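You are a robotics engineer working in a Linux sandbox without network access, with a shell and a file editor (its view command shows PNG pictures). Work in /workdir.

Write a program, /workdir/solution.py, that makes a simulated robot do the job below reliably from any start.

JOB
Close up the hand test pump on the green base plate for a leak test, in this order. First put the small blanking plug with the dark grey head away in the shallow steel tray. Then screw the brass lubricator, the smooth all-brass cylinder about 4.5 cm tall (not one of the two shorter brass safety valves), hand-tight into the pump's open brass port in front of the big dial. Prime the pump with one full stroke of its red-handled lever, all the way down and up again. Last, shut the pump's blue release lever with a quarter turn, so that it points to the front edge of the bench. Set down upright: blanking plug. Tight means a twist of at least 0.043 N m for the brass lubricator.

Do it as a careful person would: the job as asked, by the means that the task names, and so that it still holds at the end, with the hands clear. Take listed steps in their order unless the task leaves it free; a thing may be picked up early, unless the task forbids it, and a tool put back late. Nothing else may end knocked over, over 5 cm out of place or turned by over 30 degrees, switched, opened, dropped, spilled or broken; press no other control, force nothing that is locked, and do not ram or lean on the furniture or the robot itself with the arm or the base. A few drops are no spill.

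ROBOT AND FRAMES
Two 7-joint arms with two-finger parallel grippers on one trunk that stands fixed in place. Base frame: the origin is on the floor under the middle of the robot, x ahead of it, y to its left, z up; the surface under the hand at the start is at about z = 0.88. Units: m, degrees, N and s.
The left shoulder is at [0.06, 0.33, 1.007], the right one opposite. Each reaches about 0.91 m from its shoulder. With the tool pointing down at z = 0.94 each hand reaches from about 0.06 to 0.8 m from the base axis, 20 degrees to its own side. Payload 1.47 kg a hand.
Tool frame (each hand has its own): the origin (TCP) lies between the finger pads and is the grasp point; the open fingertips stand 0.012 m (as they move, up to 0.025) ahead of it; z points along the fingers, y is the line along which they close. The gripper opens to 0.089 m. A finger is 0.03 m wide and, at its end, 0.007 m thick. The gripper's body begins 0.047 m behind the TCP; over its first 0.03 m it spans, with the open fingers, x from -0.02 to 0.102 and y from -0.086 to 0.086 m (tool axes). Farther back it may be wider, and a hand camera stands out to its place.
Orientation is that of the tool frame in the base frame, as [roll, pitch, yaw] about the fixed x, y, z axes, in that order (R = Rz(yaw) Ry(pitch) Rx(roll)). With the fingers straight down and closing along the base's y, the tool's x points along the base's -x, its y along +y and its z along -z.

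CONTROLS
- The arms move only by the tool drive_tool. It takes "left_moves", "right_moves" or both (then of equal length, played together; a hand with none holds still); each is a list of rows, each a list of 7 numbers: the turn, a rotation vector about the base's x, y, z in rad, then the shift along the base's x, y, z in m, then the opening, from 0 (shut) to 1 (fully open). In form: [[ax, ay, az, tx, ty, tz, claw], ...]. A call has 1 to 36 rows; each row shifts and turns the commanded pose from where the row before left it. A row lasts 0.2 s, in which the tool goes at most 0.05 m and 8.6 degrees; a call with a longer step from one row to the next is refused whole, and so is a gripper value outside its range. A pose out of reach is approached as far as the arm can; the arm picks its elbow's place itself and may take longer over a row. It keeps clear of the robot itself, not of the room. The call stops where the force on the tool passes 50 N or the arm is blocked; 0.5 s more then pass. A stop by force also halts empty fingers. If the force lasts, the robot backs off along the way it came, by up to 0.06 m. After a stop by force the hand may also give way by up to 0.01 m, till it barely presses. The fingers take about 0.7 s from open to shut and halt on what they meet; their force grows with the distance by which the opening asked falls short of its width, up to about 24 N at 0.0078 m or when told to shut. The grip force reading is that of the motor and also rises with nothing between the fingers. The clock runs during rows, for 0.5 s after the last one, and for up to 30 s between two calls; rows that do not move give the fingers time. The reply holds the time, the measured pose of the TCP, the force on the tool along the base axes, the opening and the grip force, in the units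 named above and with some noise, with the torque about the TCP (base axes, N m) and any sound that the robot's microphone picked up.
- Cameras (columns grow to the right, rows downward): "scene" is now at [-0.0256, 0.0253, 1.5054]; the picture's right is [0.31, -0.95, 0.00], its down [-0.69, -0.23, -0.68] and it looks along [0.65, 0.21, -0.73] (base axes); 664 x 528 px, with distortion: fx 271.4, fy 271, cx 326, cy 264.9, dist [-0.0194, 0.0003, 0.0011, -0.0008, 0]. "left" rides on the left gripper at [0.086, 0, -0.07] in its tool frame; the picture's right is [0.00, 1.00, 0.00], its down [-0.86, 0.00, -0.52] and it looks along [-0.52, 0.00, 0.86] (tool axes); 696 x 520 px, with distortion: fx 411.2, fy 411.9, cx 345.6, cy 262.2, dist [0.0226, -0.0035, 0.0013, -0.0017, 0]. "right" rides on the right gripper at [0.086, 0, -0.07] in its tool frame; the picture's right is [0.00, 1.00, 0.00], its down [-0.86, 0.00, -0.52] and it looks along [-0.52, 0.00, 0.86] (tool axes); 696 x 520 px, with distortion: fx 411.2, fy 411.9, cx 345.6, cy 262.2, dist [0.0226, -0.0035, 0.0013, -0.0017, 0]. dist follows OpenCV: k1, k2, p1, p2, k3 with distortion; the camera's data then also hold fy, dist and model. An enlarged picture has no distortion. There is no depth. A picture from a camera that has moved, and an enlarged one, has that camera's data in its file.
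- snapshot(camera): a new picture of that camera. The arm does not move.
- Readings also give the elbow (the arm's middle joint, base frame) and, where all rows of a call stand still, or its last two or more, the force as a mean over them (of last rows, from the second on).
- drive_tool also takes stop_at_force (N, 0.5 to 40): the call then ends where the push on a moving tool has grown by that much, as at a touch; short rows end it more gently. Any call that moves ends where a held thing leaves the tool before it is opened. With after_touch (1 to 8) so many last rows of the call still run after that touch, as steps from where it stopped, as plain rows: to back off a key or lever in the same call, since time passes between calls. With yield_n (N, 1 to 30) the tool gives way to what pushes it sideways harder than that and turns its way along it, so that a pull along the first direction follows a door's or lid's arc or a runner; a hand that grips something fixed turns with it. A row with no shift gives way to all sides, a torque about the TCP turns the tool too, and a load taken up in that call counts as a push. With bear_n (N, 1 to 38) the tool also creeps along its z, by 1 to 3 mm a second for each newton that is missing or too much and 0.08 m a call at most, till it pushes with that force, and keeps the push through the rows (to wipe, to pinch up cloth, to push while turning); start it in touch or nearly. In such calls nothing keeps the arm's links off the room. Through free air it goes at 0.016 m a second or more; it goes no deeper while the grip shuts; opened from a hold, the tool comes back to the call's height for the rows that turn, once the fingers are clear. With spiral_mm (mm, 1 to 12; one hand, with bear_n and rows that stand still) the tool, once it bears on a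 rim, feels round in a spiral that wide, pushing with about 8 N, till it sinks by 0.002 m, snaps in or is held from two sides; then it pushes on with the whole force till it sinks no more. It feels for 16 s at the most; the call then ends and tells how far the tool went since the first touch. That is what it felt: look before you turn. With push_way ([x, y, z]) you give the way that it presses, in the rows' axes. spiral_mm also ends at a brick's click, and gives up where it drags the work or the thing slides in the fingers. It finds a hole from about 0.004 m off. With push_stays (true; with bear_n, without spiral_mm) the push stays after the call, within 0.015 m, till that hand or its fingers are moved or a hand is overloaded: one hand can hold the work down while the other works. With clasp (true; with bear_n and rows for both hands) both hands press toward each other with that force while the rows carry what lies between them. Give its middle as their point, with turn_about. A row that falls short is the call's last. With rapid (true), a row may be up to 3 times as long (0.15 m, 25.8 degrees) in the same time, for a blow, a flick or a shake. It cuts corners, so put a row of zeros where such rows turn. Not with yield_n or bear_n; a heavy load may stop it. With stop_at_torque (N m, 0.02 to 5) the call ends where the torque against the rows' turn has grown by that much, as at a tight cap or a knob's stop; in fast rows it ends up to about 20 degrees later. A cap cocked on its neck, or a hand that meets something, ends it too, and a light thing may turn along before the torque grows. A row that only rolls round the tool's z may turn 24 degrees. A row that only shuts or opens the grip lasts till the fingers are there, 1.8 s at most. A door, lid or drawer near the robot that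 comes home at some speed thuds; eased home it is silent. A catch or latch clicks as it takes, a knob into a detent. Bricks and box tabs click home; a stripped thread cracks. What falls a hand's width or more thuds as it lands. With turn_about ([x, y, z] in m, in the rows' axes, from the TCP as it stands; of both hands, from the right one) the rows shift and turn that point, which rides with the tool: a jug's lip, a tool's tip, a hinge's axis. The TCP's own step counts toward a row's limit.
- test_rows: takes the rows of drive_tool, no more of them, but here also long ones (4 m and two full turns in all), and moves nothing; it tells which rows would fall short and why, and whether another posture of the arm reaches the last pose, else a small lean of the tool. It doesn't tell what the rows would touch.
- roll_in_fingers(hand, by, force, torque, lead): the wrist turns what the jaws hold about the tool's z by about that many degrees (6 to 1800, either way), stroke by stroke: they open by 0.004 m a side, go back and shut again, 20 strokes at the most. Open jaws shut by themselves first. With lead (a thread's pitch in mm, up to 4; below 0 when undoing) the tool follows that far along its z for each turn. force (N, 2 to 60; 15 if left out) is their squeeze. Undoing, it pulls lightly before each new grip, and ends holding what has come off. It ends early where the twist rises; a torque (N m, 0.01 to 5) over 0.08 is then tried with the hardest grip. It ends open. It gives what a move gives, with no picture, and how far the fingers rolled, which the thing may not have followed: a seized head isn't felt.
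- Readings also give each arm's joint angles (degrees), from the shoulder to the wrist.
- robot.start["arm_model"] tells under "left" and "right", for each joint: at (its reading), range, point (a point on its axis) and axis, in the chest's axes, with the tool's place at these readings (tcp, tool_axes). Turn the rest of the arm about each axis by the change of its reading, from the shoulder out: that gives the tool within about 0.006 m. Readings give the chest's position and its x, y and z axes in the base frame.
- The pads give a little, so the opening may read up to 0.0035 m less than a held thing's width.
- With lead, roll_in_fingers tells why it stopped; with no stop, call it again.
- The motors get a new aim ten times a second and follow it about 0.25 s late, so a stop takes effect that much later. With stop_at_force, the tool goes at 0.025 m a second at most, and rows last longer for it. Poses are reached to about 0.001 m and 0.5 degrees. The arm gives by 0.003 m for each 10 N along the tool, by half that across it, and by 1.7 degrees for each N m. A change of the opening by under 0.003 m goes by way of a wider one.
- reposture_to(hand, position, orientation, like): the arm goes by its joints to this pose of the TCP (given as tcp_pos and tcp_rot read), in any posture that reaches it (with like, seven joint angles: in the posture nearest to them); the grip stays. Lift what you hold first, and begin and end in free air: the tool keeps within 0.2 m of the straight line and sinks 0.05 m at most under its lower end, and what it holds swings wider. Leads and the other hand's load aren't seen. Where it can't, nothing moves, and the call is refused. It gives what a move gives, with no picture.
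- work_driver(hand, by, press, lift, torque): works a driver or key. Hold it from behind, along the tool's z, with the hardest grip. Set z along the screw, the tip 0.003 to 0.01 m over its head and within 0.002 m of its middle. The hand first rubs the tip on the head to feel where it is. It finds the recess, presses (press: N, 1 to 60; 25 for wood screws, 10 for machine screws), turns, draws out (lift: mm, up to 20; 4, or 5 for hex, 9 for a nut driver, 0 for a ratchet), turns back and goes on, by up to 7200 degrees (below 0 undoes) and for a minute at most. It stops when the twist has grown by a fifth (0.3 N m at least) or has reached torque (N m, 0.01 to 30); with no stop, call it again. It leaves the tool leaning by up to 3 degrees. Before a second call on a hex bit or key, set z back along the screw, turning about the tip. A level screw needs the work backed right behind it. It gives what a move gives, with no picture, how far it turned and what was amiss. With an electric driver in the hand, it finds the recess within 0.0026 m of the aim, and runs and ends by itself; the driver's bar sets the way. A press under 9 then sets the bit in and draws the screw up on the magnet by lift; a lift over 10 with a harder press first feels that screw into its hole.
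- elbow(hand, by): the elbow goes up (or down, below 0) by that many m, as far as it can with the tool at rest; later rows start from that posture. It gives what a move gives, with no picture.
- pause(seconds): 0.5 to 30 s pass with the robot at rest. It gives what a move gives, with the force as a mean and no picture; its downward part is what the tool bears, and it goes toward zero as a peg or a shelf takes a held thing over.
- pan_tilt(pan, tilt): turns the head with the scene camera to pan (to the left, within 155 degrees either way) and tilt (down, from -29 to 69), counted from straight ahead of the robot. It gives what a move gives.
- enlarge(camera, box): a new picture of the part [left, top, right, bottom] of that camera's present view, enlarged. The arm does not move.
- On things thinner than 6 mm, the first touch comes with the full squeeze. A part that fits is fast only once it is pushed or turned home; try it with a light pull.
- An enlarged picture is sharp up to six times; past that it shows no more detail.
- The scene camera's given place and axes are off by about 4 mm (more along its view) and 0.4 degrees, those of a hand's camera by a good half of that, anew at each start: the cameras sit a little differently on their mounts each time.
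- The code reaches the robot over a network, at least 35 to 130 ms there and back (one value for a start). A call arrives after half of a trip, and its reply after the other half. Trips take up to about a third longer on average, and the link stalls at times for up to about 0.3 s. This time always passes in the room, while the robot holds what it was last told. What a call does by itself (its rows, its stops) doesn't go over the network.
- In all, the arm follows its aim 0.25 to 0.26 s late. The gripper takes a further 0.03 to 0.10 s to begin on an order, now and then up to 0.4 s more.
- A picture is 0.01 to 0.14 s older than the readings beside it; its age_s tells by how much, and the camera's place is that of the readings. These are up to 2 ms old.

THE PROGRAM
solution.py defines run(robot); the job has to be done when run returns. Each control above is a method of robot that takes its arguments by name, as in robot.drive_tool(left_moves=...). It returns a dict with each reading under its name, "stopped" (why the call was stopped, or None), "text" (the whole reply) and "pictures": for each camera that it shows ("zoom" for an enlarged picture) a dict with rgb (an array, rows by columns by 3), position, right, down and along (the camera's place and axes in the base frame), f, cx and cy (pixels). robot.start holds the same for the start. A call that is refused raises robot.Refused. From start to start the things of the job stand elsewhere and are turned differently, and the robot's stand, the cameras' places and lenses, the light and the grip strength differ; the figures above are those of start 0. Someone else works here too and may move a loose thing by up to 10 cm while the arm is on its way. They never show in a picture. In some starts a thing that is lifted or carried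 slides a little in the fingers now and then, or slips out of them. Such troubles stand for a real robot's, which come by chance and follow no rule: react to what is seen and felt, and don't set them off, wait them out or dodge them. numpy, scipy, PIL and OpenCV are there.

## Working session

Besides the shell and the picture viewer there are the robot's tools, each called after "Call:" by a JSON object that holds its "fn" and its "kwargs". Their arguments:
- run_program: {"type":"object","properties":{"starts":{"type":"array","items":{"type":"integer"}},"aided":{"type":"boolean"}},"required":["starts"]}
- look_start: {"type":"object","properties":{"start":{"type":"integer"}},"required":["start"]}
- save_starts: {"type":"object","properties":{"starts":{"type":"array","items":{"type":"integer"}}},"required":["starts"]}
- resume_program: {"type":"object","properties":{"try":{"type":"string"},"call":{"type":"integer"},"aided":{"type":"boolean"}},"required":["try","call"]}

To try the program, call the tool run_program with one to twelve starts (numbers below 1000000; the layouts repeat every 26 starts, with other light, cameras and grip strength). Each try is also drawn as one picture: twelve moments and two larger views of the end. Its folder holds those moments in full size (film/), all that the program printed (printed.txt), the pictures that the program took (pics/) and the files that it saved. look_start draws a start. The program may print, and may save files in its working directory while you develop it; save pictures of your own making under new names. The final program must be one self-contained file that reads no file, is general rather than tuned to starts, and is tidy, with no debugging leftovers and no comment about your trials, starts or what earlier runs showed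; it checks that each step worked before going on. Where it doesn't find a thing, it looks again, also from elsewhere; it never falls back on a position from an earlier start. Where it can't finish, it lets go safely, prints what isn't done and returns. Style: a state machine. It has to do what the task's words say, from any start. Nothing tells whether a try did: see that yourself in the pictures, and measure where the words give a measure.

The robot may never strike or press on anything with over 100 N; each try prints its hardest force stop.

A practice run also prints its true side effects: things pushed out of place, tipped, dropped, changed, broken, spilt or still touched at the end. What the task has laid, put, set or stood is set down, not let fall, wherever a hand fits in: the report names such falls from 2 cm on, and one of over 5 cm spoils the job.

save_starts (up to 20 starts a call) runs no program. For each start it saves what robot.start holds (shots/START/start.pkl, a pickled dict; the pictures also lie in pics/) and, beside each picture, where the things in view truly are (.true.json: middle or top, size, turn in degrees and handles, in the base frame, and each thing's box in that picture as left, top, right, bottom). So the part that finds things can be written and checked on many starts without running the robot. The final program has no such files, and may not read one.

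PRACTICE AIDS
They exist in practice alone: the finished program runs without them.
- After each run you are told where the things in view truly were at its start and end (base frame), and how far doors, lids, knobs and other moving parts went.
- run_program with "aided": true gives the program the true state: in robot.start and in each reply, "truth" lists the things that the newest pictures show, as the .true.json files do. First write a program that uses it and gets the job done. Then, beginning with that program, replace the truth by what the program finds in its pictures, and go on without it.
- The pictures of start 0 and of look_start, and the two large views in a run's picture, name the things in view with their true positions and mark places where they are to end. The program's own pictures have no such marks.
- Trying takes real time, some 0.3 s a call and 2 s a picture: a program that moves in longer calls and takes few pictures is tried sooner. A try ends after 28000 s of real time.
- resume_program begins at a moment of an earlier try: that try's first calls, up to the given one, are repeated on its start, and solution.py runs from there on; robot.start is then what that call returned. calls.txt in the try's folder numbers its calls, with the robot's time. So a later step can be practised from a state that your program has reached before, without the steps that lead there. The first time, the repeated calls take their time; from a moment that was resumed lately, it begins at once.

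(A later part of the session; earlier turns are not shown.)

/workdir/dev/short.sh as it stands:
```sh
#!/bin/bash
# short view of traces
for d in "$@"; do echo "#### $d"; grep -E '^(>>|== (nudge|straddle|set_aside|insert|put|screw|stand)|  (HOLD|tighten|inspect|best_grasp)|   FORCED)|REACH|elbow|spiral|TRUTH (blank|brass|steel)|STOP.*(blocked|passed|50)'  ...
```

Call:
{"fn": "run_program", "kwargs": {"starts": [17,1032,70,71,72,73,74,75,76,77], "aided": true}}

```text
start 17: the program ran to its end; ended at 349 s after 176 calls; force stops 0; side effects: none; picture: runs/024_start17/film.png
truly, at the start (base frame, m): blanking plug middle [0.372, 0.525, 0.895], turned -57.0 degrees; steel parts tray top [0.743, 0.169, 0.883], turned 4.0 degrees; test port middle [0.595, 0.015, 0.898], turned -90.0 degrees; pump lever middle [0.584, -0.08, 1.033], turned to -0.0 degrees (shut 0.0, open 30.0); release lever middle [0.585, -0.181, 0.929], turned to 90.0 degrees (shut 0.0, open 90.0); brass lubricator middle [0.4, 0.149, 0.902], turned -90.0 degrees; pen middle [0.3, 0.019, 0.885], turned -85.0 degrees; rubber stamp middle [0.37, -0.101, 0.919], turned -80.0 degrees; index card middle [0.385, 0.034, 0.88], turned -87.0 degrees
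truly, at the end (base frame, m): blanking plug middle [0.745, 0.169, 0.899], turned -103.0 degrees; steel parts tray top [0.743, 0.169, 0.883], turned 4.0 degrees; test port middle [0.595, 0.015, 0.898], turned -90.0 degrees; pump lever middle [0.584, -0.08, 1.033], turned to -0.0 degrees (shut 0.0, open 30.0); release lever middle [0.559, -0.155, 0.929], turned to -0.0 degrees (shut 0.0, open 90.0); polishing mop middle [0.48, -0.44, 0.985], turned to 0.0 degrees (shut 0.0, open 360.0); polisher switch middle [0.412, -0.433, 0.908], turned to 0.0 degrees (shut 0.0, open 50.0); ink pad middle [0.29, -0.475, 0.888], turned -90.0 degrees; rubber stamp middle [0.37, -0.101, 0.919], turned -80.0 degrees; pressure gauge middle [0.552, 0.483, 0.89], turned -89.0 degrees; thick copper pipe middle [0.544, 0.505, 0.887], turned -90.0 degrees
truly, parts that move: pump lever turns from 0 (shut) to 30 (open) degrees: -0 at the start, -0 to 29.7 on the way, -0 at the end; release lever turns from 0 (shut) to 90 (open) degrees: 90 at the start, -0 to 90 on the way, -0 at the end; polishing mop turns from 0 (shut) to 360 (open) degrees: 0 at the start, 0 to 0 on the way, 0 at the end; polisher switch turns from 0 (shut) to 50 (open) degrees: 0 at the start, 0 to 0 on the way, 0 at the end; valve lever turns from 0 (shut) to 60 (open) degrees: -0 at the start, -0 to -0 on the way, -0 at the end; gauge needle turns from 0 (shut) to 272 (open) degrees: -0 at the start, -0 to 0.8 on the way, -0 at the end; pump ram slides from -1 (shut) to 20 (open) mm: 0 at the start, 0 to 18.2 on the way, 0 at the end; blowdown spindle turns from 0 (shut) to 720 (open) degrees: 0 at the start, 0 to 0 on the way, 0 at the end
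Done: blanking plug stood in the tray.
Done: lubricator screwed in hand-tight.
Done: pump primed with one full stroke.
Done: release lever shut.
Done: blanking plug seen in the tray at the end.
calls 176 t 349.0

start 1032: the program ran to its end; ended at 350 s after 191 calls; force stops 0; side effects: none; picture: runs/024_start1032/film.png
truly, at the start (base frame, m): blanking plug middle [0.221, 0.29, 0.895], turned -113.0 degrees; steel parts tray top [0.527, 0.263, 0.883], turned -113.0 degrees; test port middle [0.595, 0.065, 0.898], turned -90.0 degrees; pump lever middle [0.584, -0.03, 1.033], turned to -0.0 degrees (shut 0.0, open 30.0); release lever middle [0.585, -0.131, 0.929], turned to 90.0 degrees (shut 0.0, open 90.0); brass lubricator middle [0.4, 0.146, 0.902], turned -90.0 degrees; rubber stamp middle [0.37, -0.104, 0.919], turned -80.0 degrees; pen middle [0.3, 0.016, 0.885], turned -85.0 degrees; index card middle [0.385, 0.031, 0.88], turned -87.0 degrees; steel parts tray middle [0.527, 0.263, 0.891], turned -23.0 degrees
truly, at the end (base frame, m): blanking plug middle [0.529, 0.264, 0.899], turned -102.0 degrees; steel parts tray top [0.527, 0.263, 0.883], turned -113.0 degrees; test port middle [0.595, 0.065, 0.898], turned -90.0 degrees; pump lever middle [0.584, -0.03, 1.033], turned to -0.0 degrees (shut 0.0, open 30.0); release lever middle [0.559, -0.105, 0.929], turned to -0.0 degrees (shut 0.0, open 90.0); polishing mop middle [0.48, -0.39, 0.985], turned to 0.0 degrees (shut 0.0, open 360.0); polisher switch middle [0.412, -0.383, 0.908], turned to 0.0 degrees (shut 0.0, open 50.0); ink pad middle [0.29, -0.425, 0.888], turned -90.0 degrees; rubber stamp middle [0.37, -0.104, 0.919], turned -80.0 degrees; union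 nut on the gauge pipe middle [0.484, 0.544, 0.886], turned -89.0 degrees; pressure gauge middle [0.552, 0.533, 0.89], turned -89.0 degrees
truly, parts that move: pump lever turns from 0 (shut) to 30 (open) degrees: -0 at the start, -0 to 29.9 on the way, -0 at the end; release lever turns from 0 (shut) to 90 (open) degrees: 90 at the start, -0 to 90 on the way, -0 at the end; polishing mop turns from 0 (shut) to 360 (open) degrees: 0 at the start, 0 to 0 on the way, 0 at the end; polisher switch turns from 0 (shut) to 50 (open) degrees: 0 at the start, 0 to 0 on the way, 0 at the end; valve lever turns from 0 (shut) to 60 (open) degrees: -0 at the start, -0 to -0 on the way, -0 at the end; gauge needle turns from 0 (shut) to 272 (open) degrees: -0 at the start, -0 to 0.9 on the way, 0 at the end; pump ram slides from -1 (shut) to 20 (open) mm: 0 at the start, 0 to 0 on the way, 0 at the end; blowdown spindle turns from 0 (shut) to 720 (open) degrees: 0 at the start, 0 to 0 on the way, 0 at the end
Done: blanking plug stood in the tray.
Done: lubricator screwed in hand-tight.
Done: pump primed with one full stroke.
Done: release lever shut.
Done: blanking plug seen in the tray at the end.
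calls 191 t 349.6

start 70: the program ran to its end; ended at 352 s after 185 calls; force stops 0; side effects: none; picture: runs/024_start70/film.png
truly, at the start (base frame, m): blanking plug middle [0.221, 0.29, 0.895], turned -113.0 degrees; steel parts tray top [0.527, 0.263, 0.883], turned -113.0 degrees; test port middle [0.595, 0.065, 0.898], turned -90.0 degrees; pump lever middle [0.584, -0.03, 1.033], turned to -0.0 degrees (shut 0.0, open 30.0); release lever middle [0.585, -0.131, 0.929], turned to 90.0 degrees (shut 0.0, open 90.0); rubber stamp middle [0.37, -0.104, 0.919], turned -80.0 degrees; brass lubricator middle [0.4, 0.146, 0.902], turned -90.0 degrees; pen middle [0.3, 0.016, 0.885], turned -85.0 degrees; index card middle [0.385, 0.031, 0.88], turned -87.0 degrees; polishing mop middle [0.48, -0.39, 0.985], turned to 0.0 degrees (shut 0.0, open 360.0)
truly, at the end (base frame, m): blanking plug middle [0.527, 0.263, 0.899], turned -107.0 degrees; steel parts tray top [0.527, 0.263, 0.883], turned -113.0 degrees; test port middle [0.595, 0.065, 0.898], turned -90.0 degrees; pump lever middle [0.584, -0.03, 1.033], turned to -0.0 degrees (shut 0.0, open 30.0); release lever middle [0.559, -0.105, 0.929], turned to -0.0 degrees (shut 0.0, open 90.0); polishing mop middle [0.48, -0.39, 0.985], turned to 0.0 degrees (shut 0.0, open 360.0); polisher switch middle [0.412, -0.383, 0.908], turned to 0.0 degrees (shut 0.0, open 50.0); ink pad middle [0.29, -0.425, 0.888], turned -90.0 degrees; rubber stamp middle [0.37, -0.104, 0.919], turned -80.0 degrees; union nut on the gauge pipe middle [0.484, 0.544, 0.886], turned -89.0 degrees; pressure gauge middle [0.552, 0.533, 0.89], turned -89.0 degrees
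truly, parts that move: pump lever turns from 0 (shut) to 30 (open) degrees: -0 at the start, -0 to 29.7 on the way, -0 at the end; release lever turns from 0 (shut) to 90 (open) degrees: 90 at the start, -0 to 90 on the way, -0 at the end; polishing mop turns from 0 (shut) to 360 (open) degrees: 0 at the start, 0 to 0 on the way, 0 at the end; polisher switch turns from 0 (shut) to 50 (open) degrees: 0 at the start, 0 to 0 on the way, 0 at the end; valve lever turns from 0 (shut) to 60 (open) degrees: -0 at the start, -0 to -0 on the way, -0 at the end; gauge needle turns from 0 (shut) to 272 (open) degrees: -0 at the start, -0 to -0 on the way, -0 at the end; pump ram slides from -1 (shut) to 20 (open) mm: 0 at the start, 0 to 0 on the way, 0 at the end; blowdown spindle turns from 0 (shut) to 720 (open) degrees: 0 at the start, 0 to 0 on the way, 0 at the end
Done: blanking plug stood in the tray.
Done: lubricator screwed in hand-tight.
Done: pump primed with one full stroke.
Done: release lever shut.
Done: blanking plug seen in the tray at the end.
calls 185 t 352.0

start 71: the program ran to its end; ended at 341 s after 186 calls; force stops 0; side effects: none; picture: runs/024_start71/film.png
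truly, at the start (base frame, m): blanking plug middle [0.265, 0.168, 0.895], turned 58.0 degrees; steel parts tray top [0.643, 0.14, 0.883], turned -37.0 degrees; test port middle [0.595, -0.035, 0.898], turned -90.0 degrees; pump lever middle [0.584, -0.13, 1.033], turned to -0.0 degrees (shut 0.0, open 30.0); release lever middle [0.585, -0.231, 0.929], turned to 90.0 degrees (shut 0.0, open 90.0); rubber stamp middle [0.433, -0.25, 0.919], turned -80.0 degrees; pen middle [0.363, -0.13, 0.885], turned -85.0 degrees; brass lubricator middle [0.463, 0.0, 0.902], turned -90.0 degrees; index card middle [0.448, -0.115, 0.88], turned -87.0 degrees; polishing mop middle [0.48, -0.49, 0.985], turned to 0.0 degrees (shut 0.0, open 360.0)
truly, at the end (base frame, m): blanking plug middle [0.643, 0.141, 0.899], turned 65.0 degrees; steel parts tray top [0.643, 0.14, 0.883], turned -37.0 degrees; test port middle [0.595, -0.035, 0.898], turned -90.0 degrees; pump lever middle [0.584, -0.13, 1.033], turned to -0.0 degrees (shut 0.0, open 30.0); release lever middle [0.559, -0.205, 0.929], turned to -0.0 degrees (shut 0.0, open 90.0); polishing mop middle [0.48, -0.49, 0.985], turned to 0.0 degrees (shut 0.0, open 360.0); rubber stamp middle [0.433, -0.25, 0.919], turned -80.0 degrees; polisher switch middle [0.412, -0.483, 0.908], turned to 0.0 degrees (shut 0.0, open 50.0); ink pad middle [0.29, -0.525, 0.888], turned -90.0 degrees; pen middle [0.363, -0.13, 0.885], turned -85.0 degrees; pressure gauge middle [0.552, 0.433, 0.89], turned -89.0 degrees; thick copper pipe middle [0.544, 0.455, 0.887], turned -90.0 degrees
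truly, parts that move: pump lever turns from 0 (shut) to 30 (open) degrees: -0 at the start, -0 to 29.8 on the way, -0 at the end; release lever turns from 0 (shut) to 90 (open) degrees: 90 at the start, -0 to 90 on the way, -0 at the end; polishing mop turns from 0 (shut) to 360 (open) degrees: 0 at the start, 0 to 0 on the way, 0 at the end; polisher switch turns from 0 (shut) to 50 (open) degrees: 0 at the start, 0 to 0 on the way, 0 at the end; valve lever turns from 0 (shut) to 60 (open) degrees: -0 at the start, -0 to -0 on the way, -0 at the end; gauge needle turns from 0 (shut) to 272 (open) degrees: -0 at the start, -0 to 0.9 on the way, 0 at the end; pump ram slides from -1 (shut) to 20 (open) mm: 0 at the start, 0 to 18.2 on the way, 0 at the end; blowdown spindle turns from 0 (shut) to 720 (open) degrees: 0 at the start, 0 to 0 on the way, 0 at the end
Setback: the fingers met something on their way to the blanking plug.
Done: blanking plug stood in the tray.
Done: lubricator screwed in hand-tight.
Done: pump primed with one full stroke.
Done: release lever shut.
Done: blanking plug seen in the tray at the end.
calls 186 t 340.8

start 72: the program ran to its end; ended at 323 s after 185 calls; force stops 0; side effects: none; picture: runs/024_start72/film.png
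truly, at the start (base frame, m): blanking plug middle [0.266, 0.467, 0.895], turned -62.0 degrees; steel parts tray top [0.566, 0.257, 0.883], turned -125.0 degrees; test port middle [0.545, 0.015, 0.898], turned -90.0 degrees; pump lever middle [0.534, -0.08, 1.033], turned to -0.0 degrees (shut 0.0, open 30.0); release lever middle [0.535, -0.181, 0.929], turned to 90.0 degrees (shut 0.0, open 90.0); rubber stamp middle [0.32, -0.153, 0.919], turned -80.0 degrees; brass lubricator middle [0.35, 0.097, 0.902], turned -90.0 degrees; polishing mop middle [0.43, -0.44, 0.985], turned to 0.0 degrees (shut 0.0, open 360.0); index card middle [0.335, -0.018, 0.88], turned -87.0 degrees; pen middle [0.25, -0.033, 0.885], turned -85.0 degrees; pump ram middle [0.645, -0.08, 0.96], slid to 0.0 (shut -0.001, open 0.02); gauge needle middle [0.64, 0.023, 0.984], turned to -0.0 degrees (shut 0.0, open 272.0); steel parts tray middle [0.566, 0.257, 0.891], turned -35.0 degrees; polisher switch middle [0.362, -0.433, 0.908], turned to 0.0 degrees (shut 0.0, open 50.0)
truly, at the end (base frame, m): blanking plug middle [0.565, 0.257, 0.899], turned -104.0 degrees; steel parts tray top [0.566, 0.257, 0.883], turned -125.0 degrees; test port middle [0.545, 0.015, 0.898], turned -90.0 degrees; pump lever middle [0.534, -0.08, 1.033], turned to -0.0 degrees (shut 0.0, open 30.0); release lever middle [0.509, -0.155, 0.929], turned to -0.0 degrees (shut 0.0, open 90.0); polishing mop middle [0.43, -0.44, 0.985], turned to 0.0 degrees (shut 0.0, open 360.0); polisher switch middle [0.362, -0.433, 0.908], turned to 0.0 degrees (shut 0.0, open 50.0); rubber stamp middle [0.32, -0.153, 0.919], turned -80.0 degrees; ink pad middle [0.24, -0.475, 0.888], turned -90.0 degrees; union nut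 on the bent pipe middle [0.475, 0.436, 0.885], turned -90.0 degrees; pressure gauge middle [0.502, 0.483, 0.89], turned -89.0 degrees; thick copper pipe middle [0.494, 0.505, 0.887], turned -90.0 degrees; bent copper pipe middle [0.51, 0.417, 0.887], turned -90.0 degrees; thin copper pipe middle [0.52, 0.499, 0.882], turned -90.0 degrees
truly, parts that move: pump lever turns from 0 (shut) to 30 (open) degrees: -0 at the start, -0 to 29.8 on the way, -0 at the end; release lever turns from 0 (shut) to 90 (open) degrees: 90 at the start, -0 to 90 on the way, -0 at the end; polishing mop turns from 0 (shut) to 360 (open) degrees: 0 at the start, 0 to 0 on the way, 0 at the end; pump ram slides from -1 (shut) to 20 (open) mm: 0 at the start, 0 to 18.2 on the way, 0 at the end; gauge needle turns from 0 (shut) to 272 (open) degrees: -0 at the start, -0 to 0.7 on the way, 0 at the end; polisher switch turns from 0 (shut) to 50 (open) degrees: 0 at the start, 0 to 0 on the way, 0 at the end; valve lever turns from 0 (shut) to 60 (open) degrees: -0 at the start, -0 to -0 on the way, -0 at the end; blowdown spindle turns from 0 (shut) to 720 (open) degrees: 0 at the start, 0 to 0 on the way, 0 at the end
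Done: blanking plug stood in the tray.
Done: lubricator screwed in hand-tight.
Done: pump primed with one full stroke.
Done: release lever shut.
Done: blanking plug seen in the tray at the end.
calls 185 t 323.5

start 73: the program ran to its end; ended at 668 s after 332 calls; force stops 0; side effects: none; picture: runs/024_start73/film.png
truly, at the start (base frame, m): blanking plug middle [0.314, 0.368, 0.895], turned 91.0 degrees; steel parts tray top [0.643, 0.187, 0.883], turned 117.0 degrees; test port middle [0.545, 0.015, 0.898], turned -90.0 degrees; pump lever middle [0.534, -0.08, 1.033], turned to -0.0 degrees (shut 0.0, open 30.0); release lever middle [0.535, -0.181, 0.929], turned to 90.0 degrees (shut 0.0, open 90.0); brass lubricator middle [0.386, 0.05, 0.902], turned -90.0 degrees; rubber stamp middle [0.356, -0.2, 0.919], turned -80.0 degrees; pen middle [0.286, -0.08, 0.885], turned -85.0 degrees; index card middle [0.371, -0.065, 0.88], turned -87.0 degrees; polishing mop middle [0.43, -0.44, 0.985], turned to 0.0 degrees (shut 0.0, open 360.0); gauge needle middle [0.64, 0.023, 0.984], turned to -0.0 degrees (shut 0.0, open 272.0)
truly, at the end (base frame, m): blanking plug middle [0.642, 0.186, 0.899], turned -138.0 degrees; steel parts tray top [0.643, 0.187, 0.883], turned 117.0 degrees; test port middle [0.545, 0.015, 0.898], turned -90.0 degrees; pump lever middle [0.534, -0.08, 1.033], turned to -0.0 degrees (shut 0.0, open 30.0); release lever middle [0.509, -0.155, 0.929], turned to -0.0 degrees (shut 0.0, open 90.0); polishing mop middle [0.43, -0.44, 0.985], turned to 0.0 degrees (shut 0.0, open 360.0); polisher switch middle [0.362, -0.433, 0.908], turned to 0.0 degrees (shut 0.0, open 50.0); rubber stamp middle [0.356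, -0.2, 0.919], turned -80.0 degrees; ink pad middle [0.24, -0.475, 0.888], turned -90.0 degrees; pressure gauge middle [0.502, 0.483, 0.89], turned -89.0 degrees; thick copper pipe middle [0.494, 0.505, 0.887], turned -90.0 degrees; bent copper pipe middle [0.51, 0.417, 0.887], turned -90.0 degrees; thin copper pipe middle [0.52, 0.499, 0.882], turned -90.0 degrees; pen middle [0.286, -0.08, 0.885], turned -85.0 degrees
truly, parts that move: pump lever turns from 0 (shut) to 30 (open) degrees: -0 at the start, -0 to 29.7 on the way, -0 at the end; release lever turns from 0 (shut) to 90 (open) degrees: 90 at the start, -0 to 90 on the way, -0 at the end; polishing mop turns from 0 (shut) to 360 (open) degrees: 0 at the start, 0 to 0 on the way, 0 at the end; gauge needle turns from 0 (shut) to 272 (open) degrees: -0 at the start, -0 to 0.1 on the way, 0.1 at the end; polisher switch turns from 0 (shut) to 50 (open) degrees: 0 at the start, 0 to 0 on the way, 0 at the end; valve lever turns from 0 (shut) to 60 (open) degrees: -0 at the start, -0 to -0 on the way, -0 at the end; pump ram slides from -1 (shut) to 20 (open) mm: 0 at the start, 0 to 18.2 on the way, 0 at the end; blowdown spindle turns from 0 (shut) to 720 (open) degrees: 0 at the start, 0 to 0 on the way, 0 at the end
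Setback: the blanking plug slipped out of the fingers.
Setback: the blanking plug slipped out of the fingers.
Done: blanking plug stood in the tray.
Setback: the lubricator slipped out of the fingers.
Setback: the lubricator slipped out of the fingers.
Setback: the lubricator slipped out of the fingers.
Setback: the lubricator slipped out of the fingers.
Done: lubricator screwed in hand-tight.
Done: pump primed with one full stroke.
Done: release lever shut.
Done: blanking plug seen in the tray at the end.
calls 332 t 667.7

start 74: the program ran to its end; ended at 349 s after 187 calls; force stops 0; side effects: none; picture: runs/024_start74/film.png
truly, at the start (base frame, m): blanking plug middle [0.393, 0.134, 0.895], turned 41.0 degrees; steel parts tray top [0.562, 0.126, 0.883], turned 78.0 degrees; test port middle [0.595, -0.035, 0.898], turned -90.0 degrees; pump lever middle [0.584, -0.13, 1.033], turned to -0.0 degrees (shut 0.0, open 30.0); release lever middle [0.585, -0.231, 0.929], turned to 90.0 degrees (shut 0.0, open 90.0); rubber stamp middle [0.413, -0.25, 0.919], turned -80.0 degrees; pen middle [0.343, -0.13, 0.885], turned -85.0 degrees; brass lubricator middle [0.443, 0.0, 0.902], turned -90.0 degrees; index card middle [0.428, -0.115, 0.88], turned -87.0 degrees; polishing mop middle [0.48, -0.49, 0.985], turned to 0.0 degrees (shut 0.0, open 360.0)
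truly, at the end (base frame, m): blanking plug middle [0.561, 0.125, 0.899], turned 49.0 degrees; steel parts tray top [0.562, 0.126, 0.883], turned 78.0 degrees; test port middle [0.595, -0.035, 0.898], turned -90.0 degrees; pump lever middle [0.584, -0.13, 1.033], turned to -0.0 degrees (shut 0.0, open 30.0); release lever middle [0.559, -0.205, 0.929], turned to -0.0 degrees (shut 0.0, open 90.0); polishing mop middle [0.48, -0.49, 0.985], turned to 0.0 degrees (shut 0.0, open 360.0); rubber stamp middle [0.413, -0.25, 0.919], turned -80.0 degrees; polisher switch middle [0.412, -0.483, 0.908], turned to 0.0 degrees (shut 0.0, open 50.0); ink pad middle [0.29, -0.525, 0.888], turned -90.0 degrees; pen middle [0.343, -0.13, 0.885], turned -85.0 degrees; union nut on the bent pipe middle [0.525, 0.386, 0.885], turned -90.0 degrees; pressure gauge middle [0.552, 0.433, 0.89], turned -89.0 degrees; thick copper pipe middle [0.544, 0.455, 0.887], turned -90.0 degrees; index card middle [0.428, -0.115, 0.88], turned -87.0 degrees
truly, parts that move: pump lever turns from 0 (shut) to 30 (open) degrees: -0 at the start, -0 to 29.8 on the way, -0 at the end; release lever turns from 0 (shut) to 90 (open) degrees: 90 at the start, -0 to 90 on the way, -0 at the end; polishing mop turns from 0 (shut) to 360 (open) degrees: 0 at the start, 0 to 0 on the way, 0 at the end; polisher switch turns from 0 (shut) to 50 (open) degrees: 0 at the start, 0 to 0 on the way, 0 at the end; valve adjuster turns from -180 (shut) to 180 (open) degrees: -0 at the start, -0 to -0 on the way, -0 at the end; gauge needle turns from 0 (shut) to 272 (open) degrees: -0 at the start, -0 to 0.3 on the way, 0.1 at the end; pump ram slides from -1 (shut) to 20 (open) mm: 0 at the start, 0 to 18.2 on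 the way, 0 at the end; blowdown spindle turns from 0 (shut) to 720 (open) degrees: 0 at the start, 0 to 0 on the way, 0 at the end
Done: blanking plug stood in the tray.
Done: lubricator screwed in hand-tight.
Done: pump primed with one full stroke.
Done: release lever shut.
Done: blanking plug seen in the tray at the end.
calls 187 t 349.2

start 75: the program ran to its end; ended at 342 s after 180 calls; force stops 0; side effects: none; picture: runs/024_start75/film.png
truly, at the start (base frame, m): blanking plug middle [0.35, 0.265, 0.895], turned 171.0 degrees; steel parts tray top [0.654, 0.191, 0.883], turned -101.0 degrees; test port middle [0.595, -0.035, 0.898], turned -90.0 degrees; pump lever middle [0.584, -0.13, 1.033], turned to -0.0 degrees (shut 0.0, open 30.0); release lever middle [0.585, -0.231, 0.929], turned to 90.0 degrees (shut 0.0, open 90.0); rubber stamp middle [0.37, -0.113, 0.919], turned -80.0 degrees; brass lubricator middle [0.4, 0.137, 0.902], turned -90.0 degrees; pen middle [0.3, 0.007, 0.885], turned -85.0 degrees; index card middle [0.385, 0.022, 0.88], turned -87.0 degrees; polishing mop middle [0.48, -0.49, 0.985], turned to 0.0 degrees (shut 0.0, open 360.0)
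truly, at the end (base frame, m): blanking plug middle [0.654, 0.192, 0.899], turned 171.0 degrees; steel parts tray top [0.654, 0.191, 0.883], turned -101.0 degrees; test port middle [0.595, -0.035, 0.898], turned -90.0 degrees; pump lever middle [0.584, -0.13, 1.033], turned to -0.0 degrees (shut 0.0, open 30.0); release lever middle [0.559, -0.205, 0.929], turned to -0.0 degrees (shut 0.0, open 90.0); polishing mop middle [0.48, -0.49, 0.985], turned to 0.0 degrees (shut 0.0, open 360.0); polisher switch middle [0.412, -0.483, 0.908], turned to 0.0 degrees (shut 0.0, open 50.0); rubber stamp middle [0.37, -0.113, 0.919], turned -80.0 degrees; ink pad middle [0.29, -0.525, 0.888], turned -90.0 degrees; union nut on the bent pipe middle [0.525, 0.386, 0.885], turned -90.0 degrees; pressure gauge middle [0.552, 0.433, 0.89], turned -89.0 degrees; thick copper pipe middle [0.544, 0.455, 0.887], turned -90.0 degrees
truly, parts that move: pump lever turns from 0 (shut) to 30 (open) degrees: -0 at the start, -0 to 29.9 on the way, -0 at the end; release lever turns from 0 (shut) to 90 (open) degrees: 90 at the start, -0 to 90 on the way, -0 at the end; polishing mop turns from 0 (shut) to 360 (open) degrees: 0 at the start, 0 to 0 on the way, 0 at the end; polisher switch turns from 0 (shut) to 50 (open) degrees: 0 at the start, 0 to 0 on the way, 0 at the end; valve lever turns from 0 (shut) to 60 (open) degrees: -0 at the start, -0 to -0 on the way, -0 at the end; gauge needle turns from 0 (shut) to 272 (open) degrees: -0 at the start, -0 to 0.8 on the way, 0.1 at the end; pump ram slides from -1 (shut) to 20 (open) mm: 0 at the start, 0 to 18.3 on the way, 0 at the end; blowdown spindle turns from 0 (shut) to 720 (open) degrees: 0 at the start, 0 to 0 on the way, 0 at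 the end
Done: blanking plug stood in the tray.
Done: lubricator screwed in hand-tight.
Done: pump primed with one full stroke.
Done: release lever shut.
Done: blanking plug seen in the tray at the end.
calls 180 t 342.1

start 76: the program ran to its end; ended at 385 s after 198 calls; force stops 0; side effects: none; picture: runs/024_start76/film.png
truly, at the start (base frame, m): blanking plug middle [0.212, 0.431, 0.895], turned 149.0 degrees; steel parts tray top [0.614, 0.218, 0.883], turned -7.0 degrees; test port middle [0.595, 0.015, 0.898], turned -90.0 degrees; pump lever middle [0.584, -0.08, 1.033], turned to -0.0 degrees (shut 0.0, open 30.0); release lever middle [0.585, -0.181, 0.929], turned to 90.0 degrees (shut 0.0, open 90.0); brass lubricator middle [0.4, 0.201, 0.902], turned -90.0 degrees; pen middle [0.3, 0.071, 0.885], turned -85.0 degrees; index card middle [0.385, 0.086, 0.88], turned -87.0 degrees; rubber stamp middle [0.37, -0.049, 0.919], turned -80.0 degrees
truly, at the end (base frame, m): blanking plug middle [0.615, 0.219, 0.899], turned 104.0 degrees; steel parts tray top [0.614, 0.218, 0.883], turned -7.0 degrees; test port middle [0.595, 0.015, 0.898], turned -90.0 degrees; pump lever middle [0.584, -0.08, 1.033], turned to -0.0 degrees (shut 0.0, open 30.0); release lever middle [0.559, -0.155, 0.929], turned to -0.0 degrees (shut 0.0, open 90.0); polishing mop middle [0.48, -0.44, 0.985], turned to 0.0 degrees (shut 0.0, open 360.0); polisher switch middle [0.412, -0.433, 0.908], turned to 0.0 degrees (shut 0.0, open 50.0); ink pad middle [0.29, -0.475, 0.888], turned -90.0 degrees; union nut on the bent pipe middle [0.525, 0.436, 0.885], turned -90.0 degrees; pressure gauge middle [0.552, 0.483, 0.89], turned -89.0 degrees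; thick copper pipe middle [0.544, 0.505, 0.887], turned -90.0 degrees; rubber stamp middle [0.37, -0.049, 0.919], turned -80.0 degrees
truly, parts that move: pump lever turns from 0 (shut) to 30 (open) degrees: -0 at the start, -0 to 29.7 on the way, -0 at the end; release lever turns from 0 (shut) to 90 (open) degrees: 90 at the start, -0 to 90 on the way, -0 at the end; polishing mop turns from 0 (shut) to 360 (open) degrees: 0 at the start, 0 to 0 on the way, 0 at the end; polisher switch turns from 0 (shut) to 50 (open) degrees: 0 at the start, 0 to 0 on the way, 0 at the end; valve adjuster turns from -180 (shut) to 180 (open) degrees: -0 at the start, -0 to -0 on the way, -0 at the end; gauge needle turns from 0 (shut) to 272 (open) degrees: -0 at the start, -0 to -0 on the way, -0 at the end; pump ram slides from -1 (shut) to 20 (open) mm: 0 at the start, 0 to 18.2 on the way, 0 at the end; valve lever turns from 0 (shut) to 60 (open) degrees: -0 at the start, -0 to -0 on the way, -0 at the end
Done: blanking plug stood in the tray.
Setback: the lubricator did not go into the port.
Done: lubricator screwed in hand-tight.
Done: pump primed with one full stroke.
Done: release lever shut.
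Done: blanking plug seen in the tray at the end.
calls 198 t 385.3

start 77: the program ran to its end; ended at 377 s after 194 calls; force stops 0; side effects: none; picture: runs/024_start77/film.png
truly, at the start (base frame, m): blanking plug middle [0.374, 0.446, 0.895], turned 96.0 degrees; steel parts tray top [0.502, 0.211, 0.883], turned 172.0 degrees; test port middle [0.595, 0.015, 0.898], turned -90.0 degrees; pump lever middle [0.584, -0.08, 1.033], turned to -0.0 degrees (shut 0.0, open 30.0); release lever middle [0.585, -0.181, 0.929], turned to 90.0 degrees (shut 0.0, open 90.0); rubber stamp middle [0.37, -0.068, 0.919], turned -80.0 degrees; brass lubricator middle [0.4, 0.182, 0.902], turned -90.0 degrees; pen middle [0.3, 0.052, 0.885], turned -85.0 degrees
truly, at the end (base frame, m): blanking plug middle [0.5, 0.212, 0.899], turned 61.0 degrees; steel parts tray top [0.502, 0.211, 0.883], turned 172.0 degrees; test port middle [0.595, 0.015, 0.898], turned -90.0 degrees; pump lever middle [0.584, -0.08, 1.033], turned to -0.0 degrees (shut 0.0, open 30.0); release lever middle [0.559, -0.155, 0.929], turned to -0.0 degrees (shut 0.0, open 90.0); polishing mop middle [0.48, -0.44, 0.985], turned to 0.0 degrees (shut 0.0, open 360.0); polisher switch middle [0.412, -0.433, 0.908], turned to 0.0 degrees (shut 0.0, open 50.0); ink pad middle [0.29, -0.475, 0.888], turned -90.0 degrees; union nut on the gauge pipe middle [0.484, 0.494, 0.886], turned -89.0 degrees; rubber stamp middle [0.37, -0.068, 0.919], turned -80.0 degrees; pressure gauge middle [0.552, 0.483, 0.89], turned -89.0 degrees; thick copper pipe middle [0.544, 0.505, 0.887], turned -90.0 degrees
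truly, parts that move: pump lever turns from 0 (shut) to 30 (open) degrees: -0 at the start, -0 to 29.7 on the way, -0 at the end; release lever turns from 0 (shut) to 90 (open) degrees: 90 at the start, -0 to 90 on the way, -0 at the end; polishing mop turns from 0 (shut) to 360 (open) degrees: 0 at the start, 0 to 0 on the way, 0 at the end; polisher switch turns from 0 (shut) to 50 (open) degrees: 0 at the start, 0 to 0 on the way, 0 at the end; valve adjuster turns from -180 (shut) to 180 (open) degrees: 0 at the start, 0 to 0 on the way, 0 at the end; gauge needle turns from 0 (shut) to 272 (open) degrees: -0 at the start, -0 to -0 on the way, -0 at the end; pump ram slides from -1 (shut) to 20 (open) mm: 0 at the start, 0 to 18.2 on the way, 0 at the end; valve lever turns from 0 (shut) to 60 (open) degrees: -0 at the start, -0 to -0 on the way, -0 at the end
Done: blanking plug stood in the tray.
Setback: the lubricator did not go into the port.
Done: lubricator screwed in hand-tight.
Done: pump primed with one full stroke.
Done: release lever shut.
Done: blanking plug seen in the tray at the end.
calls 194 t 376.8
```

```bash
cd /workdir; dev/short.sh runs/024_start73 | grep -v 'steel parts' | cut -c1-130; for s in 76 77; do echo "### $s"; grep -E 'fit_mount' runs/024_start$s/trace.txt; awk '/^== locate_port/{p=1} /^== locate_tray/{p=0} p' runs/024_start$s/trace.txt | grep refine; awk '/^== insert/{p=1} /^== screw/{p=0} p' runs/024_start$s/trace.txt | grep -v refine | cut -c1-250; done; echo '### 71'; grep -B14 -A12 'met something' runs/024_start71/trace.txt | cut -c1-250 | grep -vE 'refine|with_col'
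```

```text
#### runs/024_start73
TRUTH plug ([0.314, 0.368, 0.895], 0
TRUTH lub ([0.386, 0.05, 0.902], 0
inspect -> Pose([0.3143, 0.3677, 0.88] t0 h0 s0.77)
best_grasp -> Grasp(St([0.3143, 0.3677, 0.92] y53 p0.0) w0.022 rank 0.0) way1
== put_in_tray  call 24 t 46
TRUTH plug ([0.274, 0.347, 0.891], 90
>> Setback: the plug slipped out of the fingers.
TRUTH plug ([0.269, 0.348, 0.891], 90
inspect -> Pose([0.2733, 0.3628, 0.8911] t90 h-107 s0.73)
best_grasp -> Grasp(St([0.264, 0.3329, 0.9122] y73 p-35.0) w0.022 rank 0.0) way1
== set_aside  call 36 t 70
TRUTH plug ([0.337, 0.26, 0.914], 15
TRUTH plug ([0.246, 0.248, 0.891], 90
>> Setback: the plug slipped out of the fingers.
TRUTH plug ([0.236, 0.258, 0.891], 90
#40 elbow {'hand': 'left', 'by': 0.2} ([-0.0551, 0.4841, 1.2386], [0.2662, 0.2161, 1.0681]
#44 elbow {'hand': 'left', 'by': 0.2} ([-0.1182, 0.4985, 1.1775], [0.2287, 0.2555, 0.977]
inspect -> Pose([0.2256, 0.2471, 0.8903] t88 h44 s0.69)
best_grasp -> Grasp(St([0.2477, 0.2689, 0.9125] y224 p-34.2) w0.022 rank 0.0) way1
== set_aside  call 53 t 114
TRUTH plug ([0.335, 0.235, 0.925], 1
#55 elbow {'hand': 'left', 'by': 0.2} ([-0.1408, 0.3424, 1.2274], [0.3187, 0.2212, 0.9416]
HOLD blank slid [2.2, -0.1, -0.5] lean 53.9->54.4 s0.86 tilt 0.7 | truth err [0.3, -0.6, 3.0] tilt 1
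TRUTH plug ([0.334, 0.235, 0.922], 1
TRUTH plug ([0.335, 0.235, 0.9], 1
TRUTH plug ([0.335, 0.235, 0.896], 1
inspect -> Pose([0.3351, 0.235, 0.88] t0 h0 s0.83)
best_grasp -> Grasp(St([0.3351, 0.235, 0.92] y26 p0.0) w0.022 rank 0.0) way1
== put_in_tray  call 75 t 161
TRUTH plug ([0.641, 0.187, 0.929], 0
HOLD blank slid [0.0, 0.0, 0.0] lean 0.1->0.1 s0.83 tilt 0.1 | truth err [0.8, 0.4, 0.4] tilt 0
TRUTH plug ([0.642, 0.186, 0.906], 0
TRUTH plug ([0.642, 0.186, 0.899], 0
inspect -> Pose([0.6428, 0.1869, 0.883] t0 h0 s0.81)
>> Done: plug stood in the tray.
inspect -> Pose([0.3861, 0.0498, 0.88] t0 h0 s0.69)
best_grasp -> Grasp(St([0.3861, 0.0498, 0.922] y4 p0.0) w0.024 rank 0.0) way1
== insert  call 97 t 203
TRUTH lub ([0.387, 0.048, 0.902], 0
>> Setback: the lubricator slipped out of the fingers.
inspect -> Pose([0.388, 0.0477, 0.88] t0 h0 s0.73)
best_grasp -> Grasp(St([0.388, 0.0477, 0.922] y4 p0.0) w0.024 rank 0.0) way1
== insert  call 109 t 225
TRUTH lub ([0.382, 0.036, 0.892], 90
>> Setback: the lubricator slipped out of the fingers.
inspect -> Pose([0.4037, 0.0414, 0.8925] t91 h-166 s0.70)
best_grasp -> Grasp(St([0.3767, 0.0409, 0.9121] y134 p25.0) w0.046 rank 2.1) way1
TRUTH lub ([0.383, 0.034, 0.892], 90
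== set_aside  call 122 t 254
TRUTH lub ([0.296, 0.124, 0.921], 90
TRUTH lub ([0.297, 0.124, 0.898], 90
TRUTH lub ([0.297, 0.124, 0.892], 90
inspect -> Pose([0.319, 0.1217, 0.8924] t91 h174 s0.67)
best_grasp -> Grasp(St([0.2966, 0.1241, 0.9082] y174 p0.0) w0.024 rank 1.0) way1
== set_aside  call 141 t 297
TRUTH lub ([0.296, 0.125, 0.921], 90
TRUTH lub ([0.296, 0.126, 0.898], 90
TRUTH lub ([0.296, 0.125, 0.892], 90
inspect -> Pose([0.3107, 0.1422, 0.8923] t90 h-131 s0.70)
best_grasp -> Grasp(St([0.2878, 0.1158, 0.9122] y49 p-35.0) w0.024 rank 0.0) way1
#155 elbow {'hand': 'left', 'by': 0.2} ([-0.0127, 0.3579, 1.2946], [0.2871, 0.1158, 0.962]
== set_aside  call 159 t 336
TRUTH lub ([0.295, 0.121, 0.892], 90
>> Setback: the lubricator slipped out of the fingers.
inspect -> Pose([0.3102, 0.1375, 0.8923] t90 h-133 s0.71)
best_grasp -> Grasp(St([0.2864, 0.1119, 0.9122] y47 p-35.0) w0.024 rank 0.0) way1
== set_aside  call 173 t 361
TRUTH lub ([0.285, 0.125, 0.933], 1
HOLD lubri slid [1.1, -0.8, 0.7] lean 55.4->55.0 s0.80 tilt 0.6 | truth err [-0.4, -1.2, 0.8] tilt 1
TRUTH lub ([0.286, 0.126, 0.909], 0
TRUTH lub ([0.285, 0.126, 0.903], 0
inspect -> Pose([0.2857, 0.1263, 0.88] t0 h0 s0.68)
best_grasp -> Grasp(St([0.2857, 0.1263, 0.922] y3 p0.0) w0.024 rank 0.0) way1
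== insert  call 191 t 397
TRUTH lub ([0.35, 0.078, 0.902], 0
>> Setback: the lubricator slipped out of the fingers.
inspect -> Pose([0.35, 0.0778, 0.88] t0 h0 s0.72)
best_grasp -> Grasp(St([0.35, 0.0778, 0.922] y4 p0.0) w0.024 rank 0.0) way1
== insert  call 204 t 419
TRUTH lub ([0.544, 0.016, 0.943], 0
HOLD lubri slid [0.0, 0.0, 0.0] lean 0.2->0.2 s0.72 tilt 0.1 | truth err [0.8, -0.3, -0.3] tilt 0
TRUTH lub ([0.545, 0.016, 0.937], 0
TRUTH lub ([0.545, 0.016, 0.93], 0
#212 l n3 {'bear_n': 5, 'spiral_mm': 4, 'push_way': [0, 0, -1]} p[0.5451, 0.0149, 0.9448] r[-179.9, -0.2, -175.5] g0.0232 F[0.3, -
TRUTH lub ([0.545, 0.015, 0.925], 0
== screw  call 213 t 438
TRUTH lub ([0.545, 0.015, 0.923], 0
tighten -> True
inspect -> Pose([0.5449, 0.015, 0.9013] t0 h0 s0.73)
>> Done: lubricator screwed in hand-tight.
>> Done: pump primed with one full stroke.
>> Done: release lever shut.
inspect -> Pose([0.6426, 0.1869, 0.883] t0 h0 s0.80)
>> Done: plug seen in the tray at the end.
== stand_down  call 331 t 662
### 76
  fit_mount -> [-0.0004, -0.004, 0.0079, -0.0002, -0.0035, 0.0085]
  refine -> Pose([0.5948, 0.0146, 0.902] t0 h0 s0.86)
== insert  call 51 t 95
      #52 l n24  p[0.596, 0.0151, 0.9612] r[180.0, -0.1, -175.5] g0.0235 F[-0.3, 1.0, 0.7] J[18, 32, 18, 75, -10, 74, -140] el1.23   
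    TRUTH brass lubricator ([0.596, 0.015, 0.942], 0, None)
    #53 enlarge {'camera': 'left', 'box': [198, 274, 497, 498]} 
  HOLD lubri slid [0.0, 0.0, 0.0] lean 0.1->0.1 s0.67 tilt 0.1 | truth err [-0.2, 0.6, 0.1] tilt 0
      #54 l n1  p[0.5952, 0.0148, 0.9552] r[180.0, -0.1, -175.5] g0.0235 F[0.0, -0.6, -0.6] J[18, 32, 18, 76, -10, 73, -139] el1.23   
    TRUTH brass lubricator ([0.595, 0.015, 0.936], 0, None)
      #55 l n1  p[0.5952, 0.0148, 0.9553] r[180.0, -0.1, -175.5] g0.0235 F[0.0, -0.5, -0.9] J[18, 32, 18, 76, -10, 73, -139] el1.23   
      #56 l n1  p[0.5954, 0.0139, 0.9557] r[180.0, -0.1, -175.5] g0.0235 F[-0.8, -0.6, -0.7] J[18, 32, 18, 76, -10, 73, -139] el1.23   
      #57 l n16 {'stop_at_force': 3} p[0.596, 0.0131, 0.9499] r[180.0, -0.1, -175.5] g0.0235 F[0.5, -0.6, 1.1] J[18, 32, 18, 76, -10, 73, -139] el1.23 STOP stopped in row 10 (left hand): the force on the tool changed by as much as   
    TRUTH brass lubricator ([0.596, 0.013, 0.93], 0, None)
      #58 l n3 {'bear_n': 5, 'spiral_mm': 4, 'push_way': [0, 0, -1]} p[0.5965, 0.0125, 0.9497] r[-180.0, -0.1, -176.5] g0.0235 F[1.9, -0.2, 2.7] J[17, 33, 19, 76, -11, 73, -140] el1.22   
>> Setback: the lubricator did not go into the port.
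      #59 l n2  p[0.5946, 0.0115, 0.9594] r[-180.0, 0.1, -176.0] g0.0235 F[-0.2, 0.4, -1.0] J[18, 32, 19, 76, -10, 74, -139] el1.23   
    TRUTH brass lubricator ([0.595, 0.011, 0.94], 0, None)
      #60 l n1  p[0.5961, 0.0129, 0.9619] r[-180.0, 0.1, -175.9] g0.0235 F[0.0, -0.1, -1.4] J[17, 32, 19, 75, -10, 74, -140] el1.23   
    TRUTH brass lubricator ([0.596, 0.013, 0.942], 0, None)
    #61 enlarge {'camera': 'left', 'box': [198, 274, 497, 498]} 
  HOLD lubri slid [0.0, 0.0, 0.0] lean 0.1->0.1 s0.67 tilt 0.2 | truth err [-0.0, 0.4, 0.8] tilt 0
      #62 l n1  p[0.596, 0.0142, 0.9563] r[-179.9, -0.2, -175.2] g0.0235 F[-0.4, 0.8, -1.2] J[17, 32, 19, 76, -10, 74, -139] el1.23   
    TRUTH brass lubricator ([0.596, 0.014, 0.937], 0, None)
      #63 l n1  p[0.5959, 0.0143, 0.9554] r[-179.9, -0.2, -175.2] g0.0235 F[0.5, 0.1, -1.0] J[17, 32, 19, 76, -10, 73, -139] el1.23   
      #64 l n1  p[0.5943, 0.0142, 0.9559] r[180.0, -0.2, -175.7] g0.0235 F[0.1, 0.6, -1.8] J[17, 32, 19, 76, -10, 73, -139] el1.23   
    TRUTH brass lubricator ([0.594, 0.014, 0.937], 0, None)
      #65 l n1  p[0.5948, 0.014, 0.956] r[-179.9, -0.2, -175.7] g0.0235 F[-0.1, -0.6, -1.7] J[17, 32, 19, 76, -10, 73, -139] el1.23   
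      #66 l n16 {'stop_at_force': 3} p[0.5935, 0.0135, 0.9498] r[-179.9, -0.2, -175.7] g0.0235 F[-0.1, -0.1, 0.5] J[17, 32, 19, 77, -10, 72, -139] el1.23 STOP stopped in row 11 (left hand): the force on the tool changed by as much as   
    TRUTH brass lubricator ([0.594, 0.013, 0.93], 0, None)
      #67 l n3 {'bear_n': 5, 'spiral_mm': 5, 'push_way': [0, 0, -1]} p[0.5952, 0.0148, 0.9444] r[-180.0, -0.6, -175.8] g0.0235 F[0.1, -1.1, 0.2] J[17, 33, 19, 77, -10, 72, -140] el1.23 STOP stopped in row 3 (left hand): it sank and bears again, or is
    TRUTH brass lubricator ([0.595, 0.015, 0.925], 0, None)
      #68 l n5  p[0.5954, 0.0154, 0.9443] r[-180.0, -0.6, -175.8] g0.0391 F[0.2, 0.1, 0.0] J[17, 33, 19, 77, -10, 72, -140] el1.22   
### 77
  fit_mount -> [-0.0002, -0.0016, -0.0018, 0.005, -0.0011, 0.0053]
  refine -> Pose([0.5953, 0.0154, 0.902] t0 h0 s0.90)
== insert  call 49 t 89
      #50 l n23  p[0.5958, 0.017, 0.9628] r[-179.8, -0.2, -174.8] g0.0235 F[-0.7, 0.5, 0.0] J[35, 31, -7, 76, 4, 74, -147] el1.23   
    TRUTH brass lubricator ([0.595, 0.017, 0.943], 0, None)
    #51 enlarge {'camera': 'left', 'box': [208, 260, 482, 464]} 
  HOLD lubri slid [0.0, 0.0, 0.0] lean 0.2->0.2 s0.69 tilt 0.2 | truth err [0.3, 0.2, 0.2] tilt 0
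      #52 l n1  p[0.5947, 0.0168, 0.9565] r[-179.9, -0.2, -174.8] g0.0235 F[-0.1, 0.0, -0.9] J[35, 31, -7, 77, 4, 73, -147] el1.23   
    TRUTH brass lubricator ([0.594, 0.017, 0.936], 0, None)
      #53 l n1  p[0.5962, 0.015, 0.9564] r[-179.9, -0.2, -174.8] g0.0235 F[0.9, -0.9, -0.4] J[35, 31, -7, 76, 4, 73, -147] el1.23   
    TRUTH brass lubricator ([0.596, 0.015, 0.936], 0, None)
      #54 l n16 {'stop_at_force': 3} p[0.5969, 0.0132, 0.9504] r[-179.9, -0.2, -174.8] g0.0235 F[-0.4, 0.2, 1.2] J[35, 32, -6, 76, 4, 72, -146] el1.23 STOP stopped in row 11 (left hand): the force on the tool changed by as much as   
    TRUTH brass lubricator ([0.596, 0.013, 0.93], 0, None)
      #55 l n3 {'bear_n': 5, 'spiral_mm': 4, 'push_way': [0, 0, -1]} p[0.5971, 0.0123, 0.9503] r[179.8, 0.0, -175.5] g0.0235 F[1.4, 0.5, 4.7] J[34, 32, -4, 76, 2, 72, -146] el1.23   
>> Setback: the lubricator did not go into the port.
      #56 l n2  p[0.5962, 0.0117, 0.9613] r[-179.7, -0.2, -174.7] g0.0235 F[0.4, -0.2, -0.2] J[34, 31, -4, 75, 3, 74, -146] el1.23   
    TRUTH brass lubricator ([0.595, 0.012, 0.941], 0, None)
    #57 enlarge {'camera': 'left', 'box': [208, 260, 482, 464]} 
  HOLD lubri slid [0.0, 0.0, 0.0] lean 0.2->0.2 s0.69 tilt 0.3 | truth err [0.7, -0.1, 0.7] tilt 0
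      #58 l n1  p[0.5955, 0.0154, 0.9547] r[-179.7, -0.7, -174.2] g0.0235 F[-0.2, -1.4, -0.7] J[33, 31, -4, 76, 3, 73, -146] el1.23   
    TRUTH brass lubricator ([0.594, 0.015, 0.935], 1, None)
      #59 l n1  p[0.5955, 0.0155, 0.9558] r[179.7, -0.3, -174.2] g0.0235 F[0.5, -1.2, -1.3] J[34, 31, -4, 76, 2, 73, -145] el1.23   
      #60 l n1  p[0.5957, 0.0145, 0.9564] r[-179.7, -0.2, -174.7] g0.0235 F[-0.3, 0.2, -1.0] J[33, 31, -4, 76, 3, 73, -146] el1.23   
      #61 l n16 {'stop_at_force': 3} p[0.5958, 0.0144, 0.9502] r[-179.7, -0.2, -174.7] g0.0235 F[-0.4, 0.7, 0.0] J[33, 31, -4, 77, 3, 72, -146] el1.23 STOP stopped in row 10 (left hand): the force on the tool changed by as much as   
    TRUTH brass lubricator ([0.595, 0.014, 0.93], 0, None)
      #62 l n3 {'bear_n': 5, 'spiral_mm': 5, 'push_way': [0, 0, -1]} p[0.5961, 0.015, 0.9451] r[-179.8, -0.8, -175.0] g0.0235 F[1.5, -0.5, 0.4] J[33, 32, -4, 77, 3, 72, -146] el1.23 STOP stopped in row 3 (left hand): it sank and bears again, or is he
    TRUTH brass lubricator ([0.595, 0.015, 0.925], 0, None)
      #63 l n5  p[0.5961, 0.015, 0.945] r[-179.8, -0.8, -175.1] g0.0394 F[-0.4, 1.0, 0.6] J[33, 32, -4, 77, 3, 72, -146] el1.23   
### 71
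    #18 enlarge {'camera': 'left', 'box': [225, 182, 453, 352]} 
    TRUTH blanking plug ([0.243, 0.219, 0.896], 1, None)
  spot -> [Pose([0.2566, 0.1873, 0.88] t0 h0 s0.80), Pose([0.2606, 0.1887, 0.911] t180 h0 s0.35), Pose([0.2819, 0.1977, 0.8862] t66 h-156 s0.32)]
  inspect -> Pose([0.2565, 0.1875, 0.88] t0 h0 s0.81)
== pick  call 18 t 34
  best_grasp -> Grasp(St([0.2565, 0.1875, 0.92] y9 p0.0) w0.022 rank 0.0) way1
      #19 l n1  p[0.2573, 0.1737, 0.9805] r[-179.9, -0.1, -172.1] g0.0380 F[0.1, 0.0, 0.4] J[38, -46, 0, 152, 1, 74, -134] el1.25   
    TRUTH blanking plug ([0.24, 0.227, 0.895], 0, None)
      #20 l n3  p[0.256, 0.1881, 0.9703] r[-179.9, -0.1, -170.8] g0.0380 F[0.6, 0.1, 0.0] J[37, -48, -1, 155, 0, 73, -134] el1.24   
      #21 l n13 {'stop_at_force': 4} p[0.2569, 0.1869, 0.9268] r[180.0, -0.1, -170.8] g0.0380 F[0.1, 0.0, 0.6] J[37, -46, -1, 161, -1, 65, -134] el1.25 STOP stopped in row 13 (left hand): the force on the tool changed by as much as   
>> Setback: the fingers met something on their way to the blanking plug.
      #22 l n5  p[0.2558, 0.1876, 0.9772] r[-179.9, 0.0, -170.8] g0.0380 F[-0.5, 0.8, 0.5] J[37, -49, -1, 154, -1, 74, -134] el1.24   
== find_part  call 22 t 43
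      #23 l n3  p[0.2486, 0.1868, 0.9796] r[-179.9, -0.1, -170.8] g0.0380 F[0.4, 0.1, 0.1] J[38, -50, 0, 154, 0, 76, -133] el1.24   
      #24 l n1  p[0.2483, 0.187, 0.9798] r[-179.9, -0.1, -170.8] g0.0888 F[-0.9, -0.3, 0.2] J[38, -50, 0, 154, 0, 76, -133] el1.23   
    #25 enlarge {'camera': 'left', 'box': [224, 182, 452, 353]} 
  spot -> [Pose([0.2387, 0.2263, 0.88] t0 h0 s0.45), Pose([0.2599, 0.2342, 0.8862] t66 h-162 s0.25), Pose([0.2426, 0.2274, 0.911] t180 h0 s0.22)]
  inspect -> None
      #26 l n5  p[0.1857, 0.177, 1.0679] r[-179.9, 0.0, -170.8] g0.0888 F[0.5, 0.4, -0.1] J[40, -57, 5, 142, 5, 94, -127] el1.21   
```

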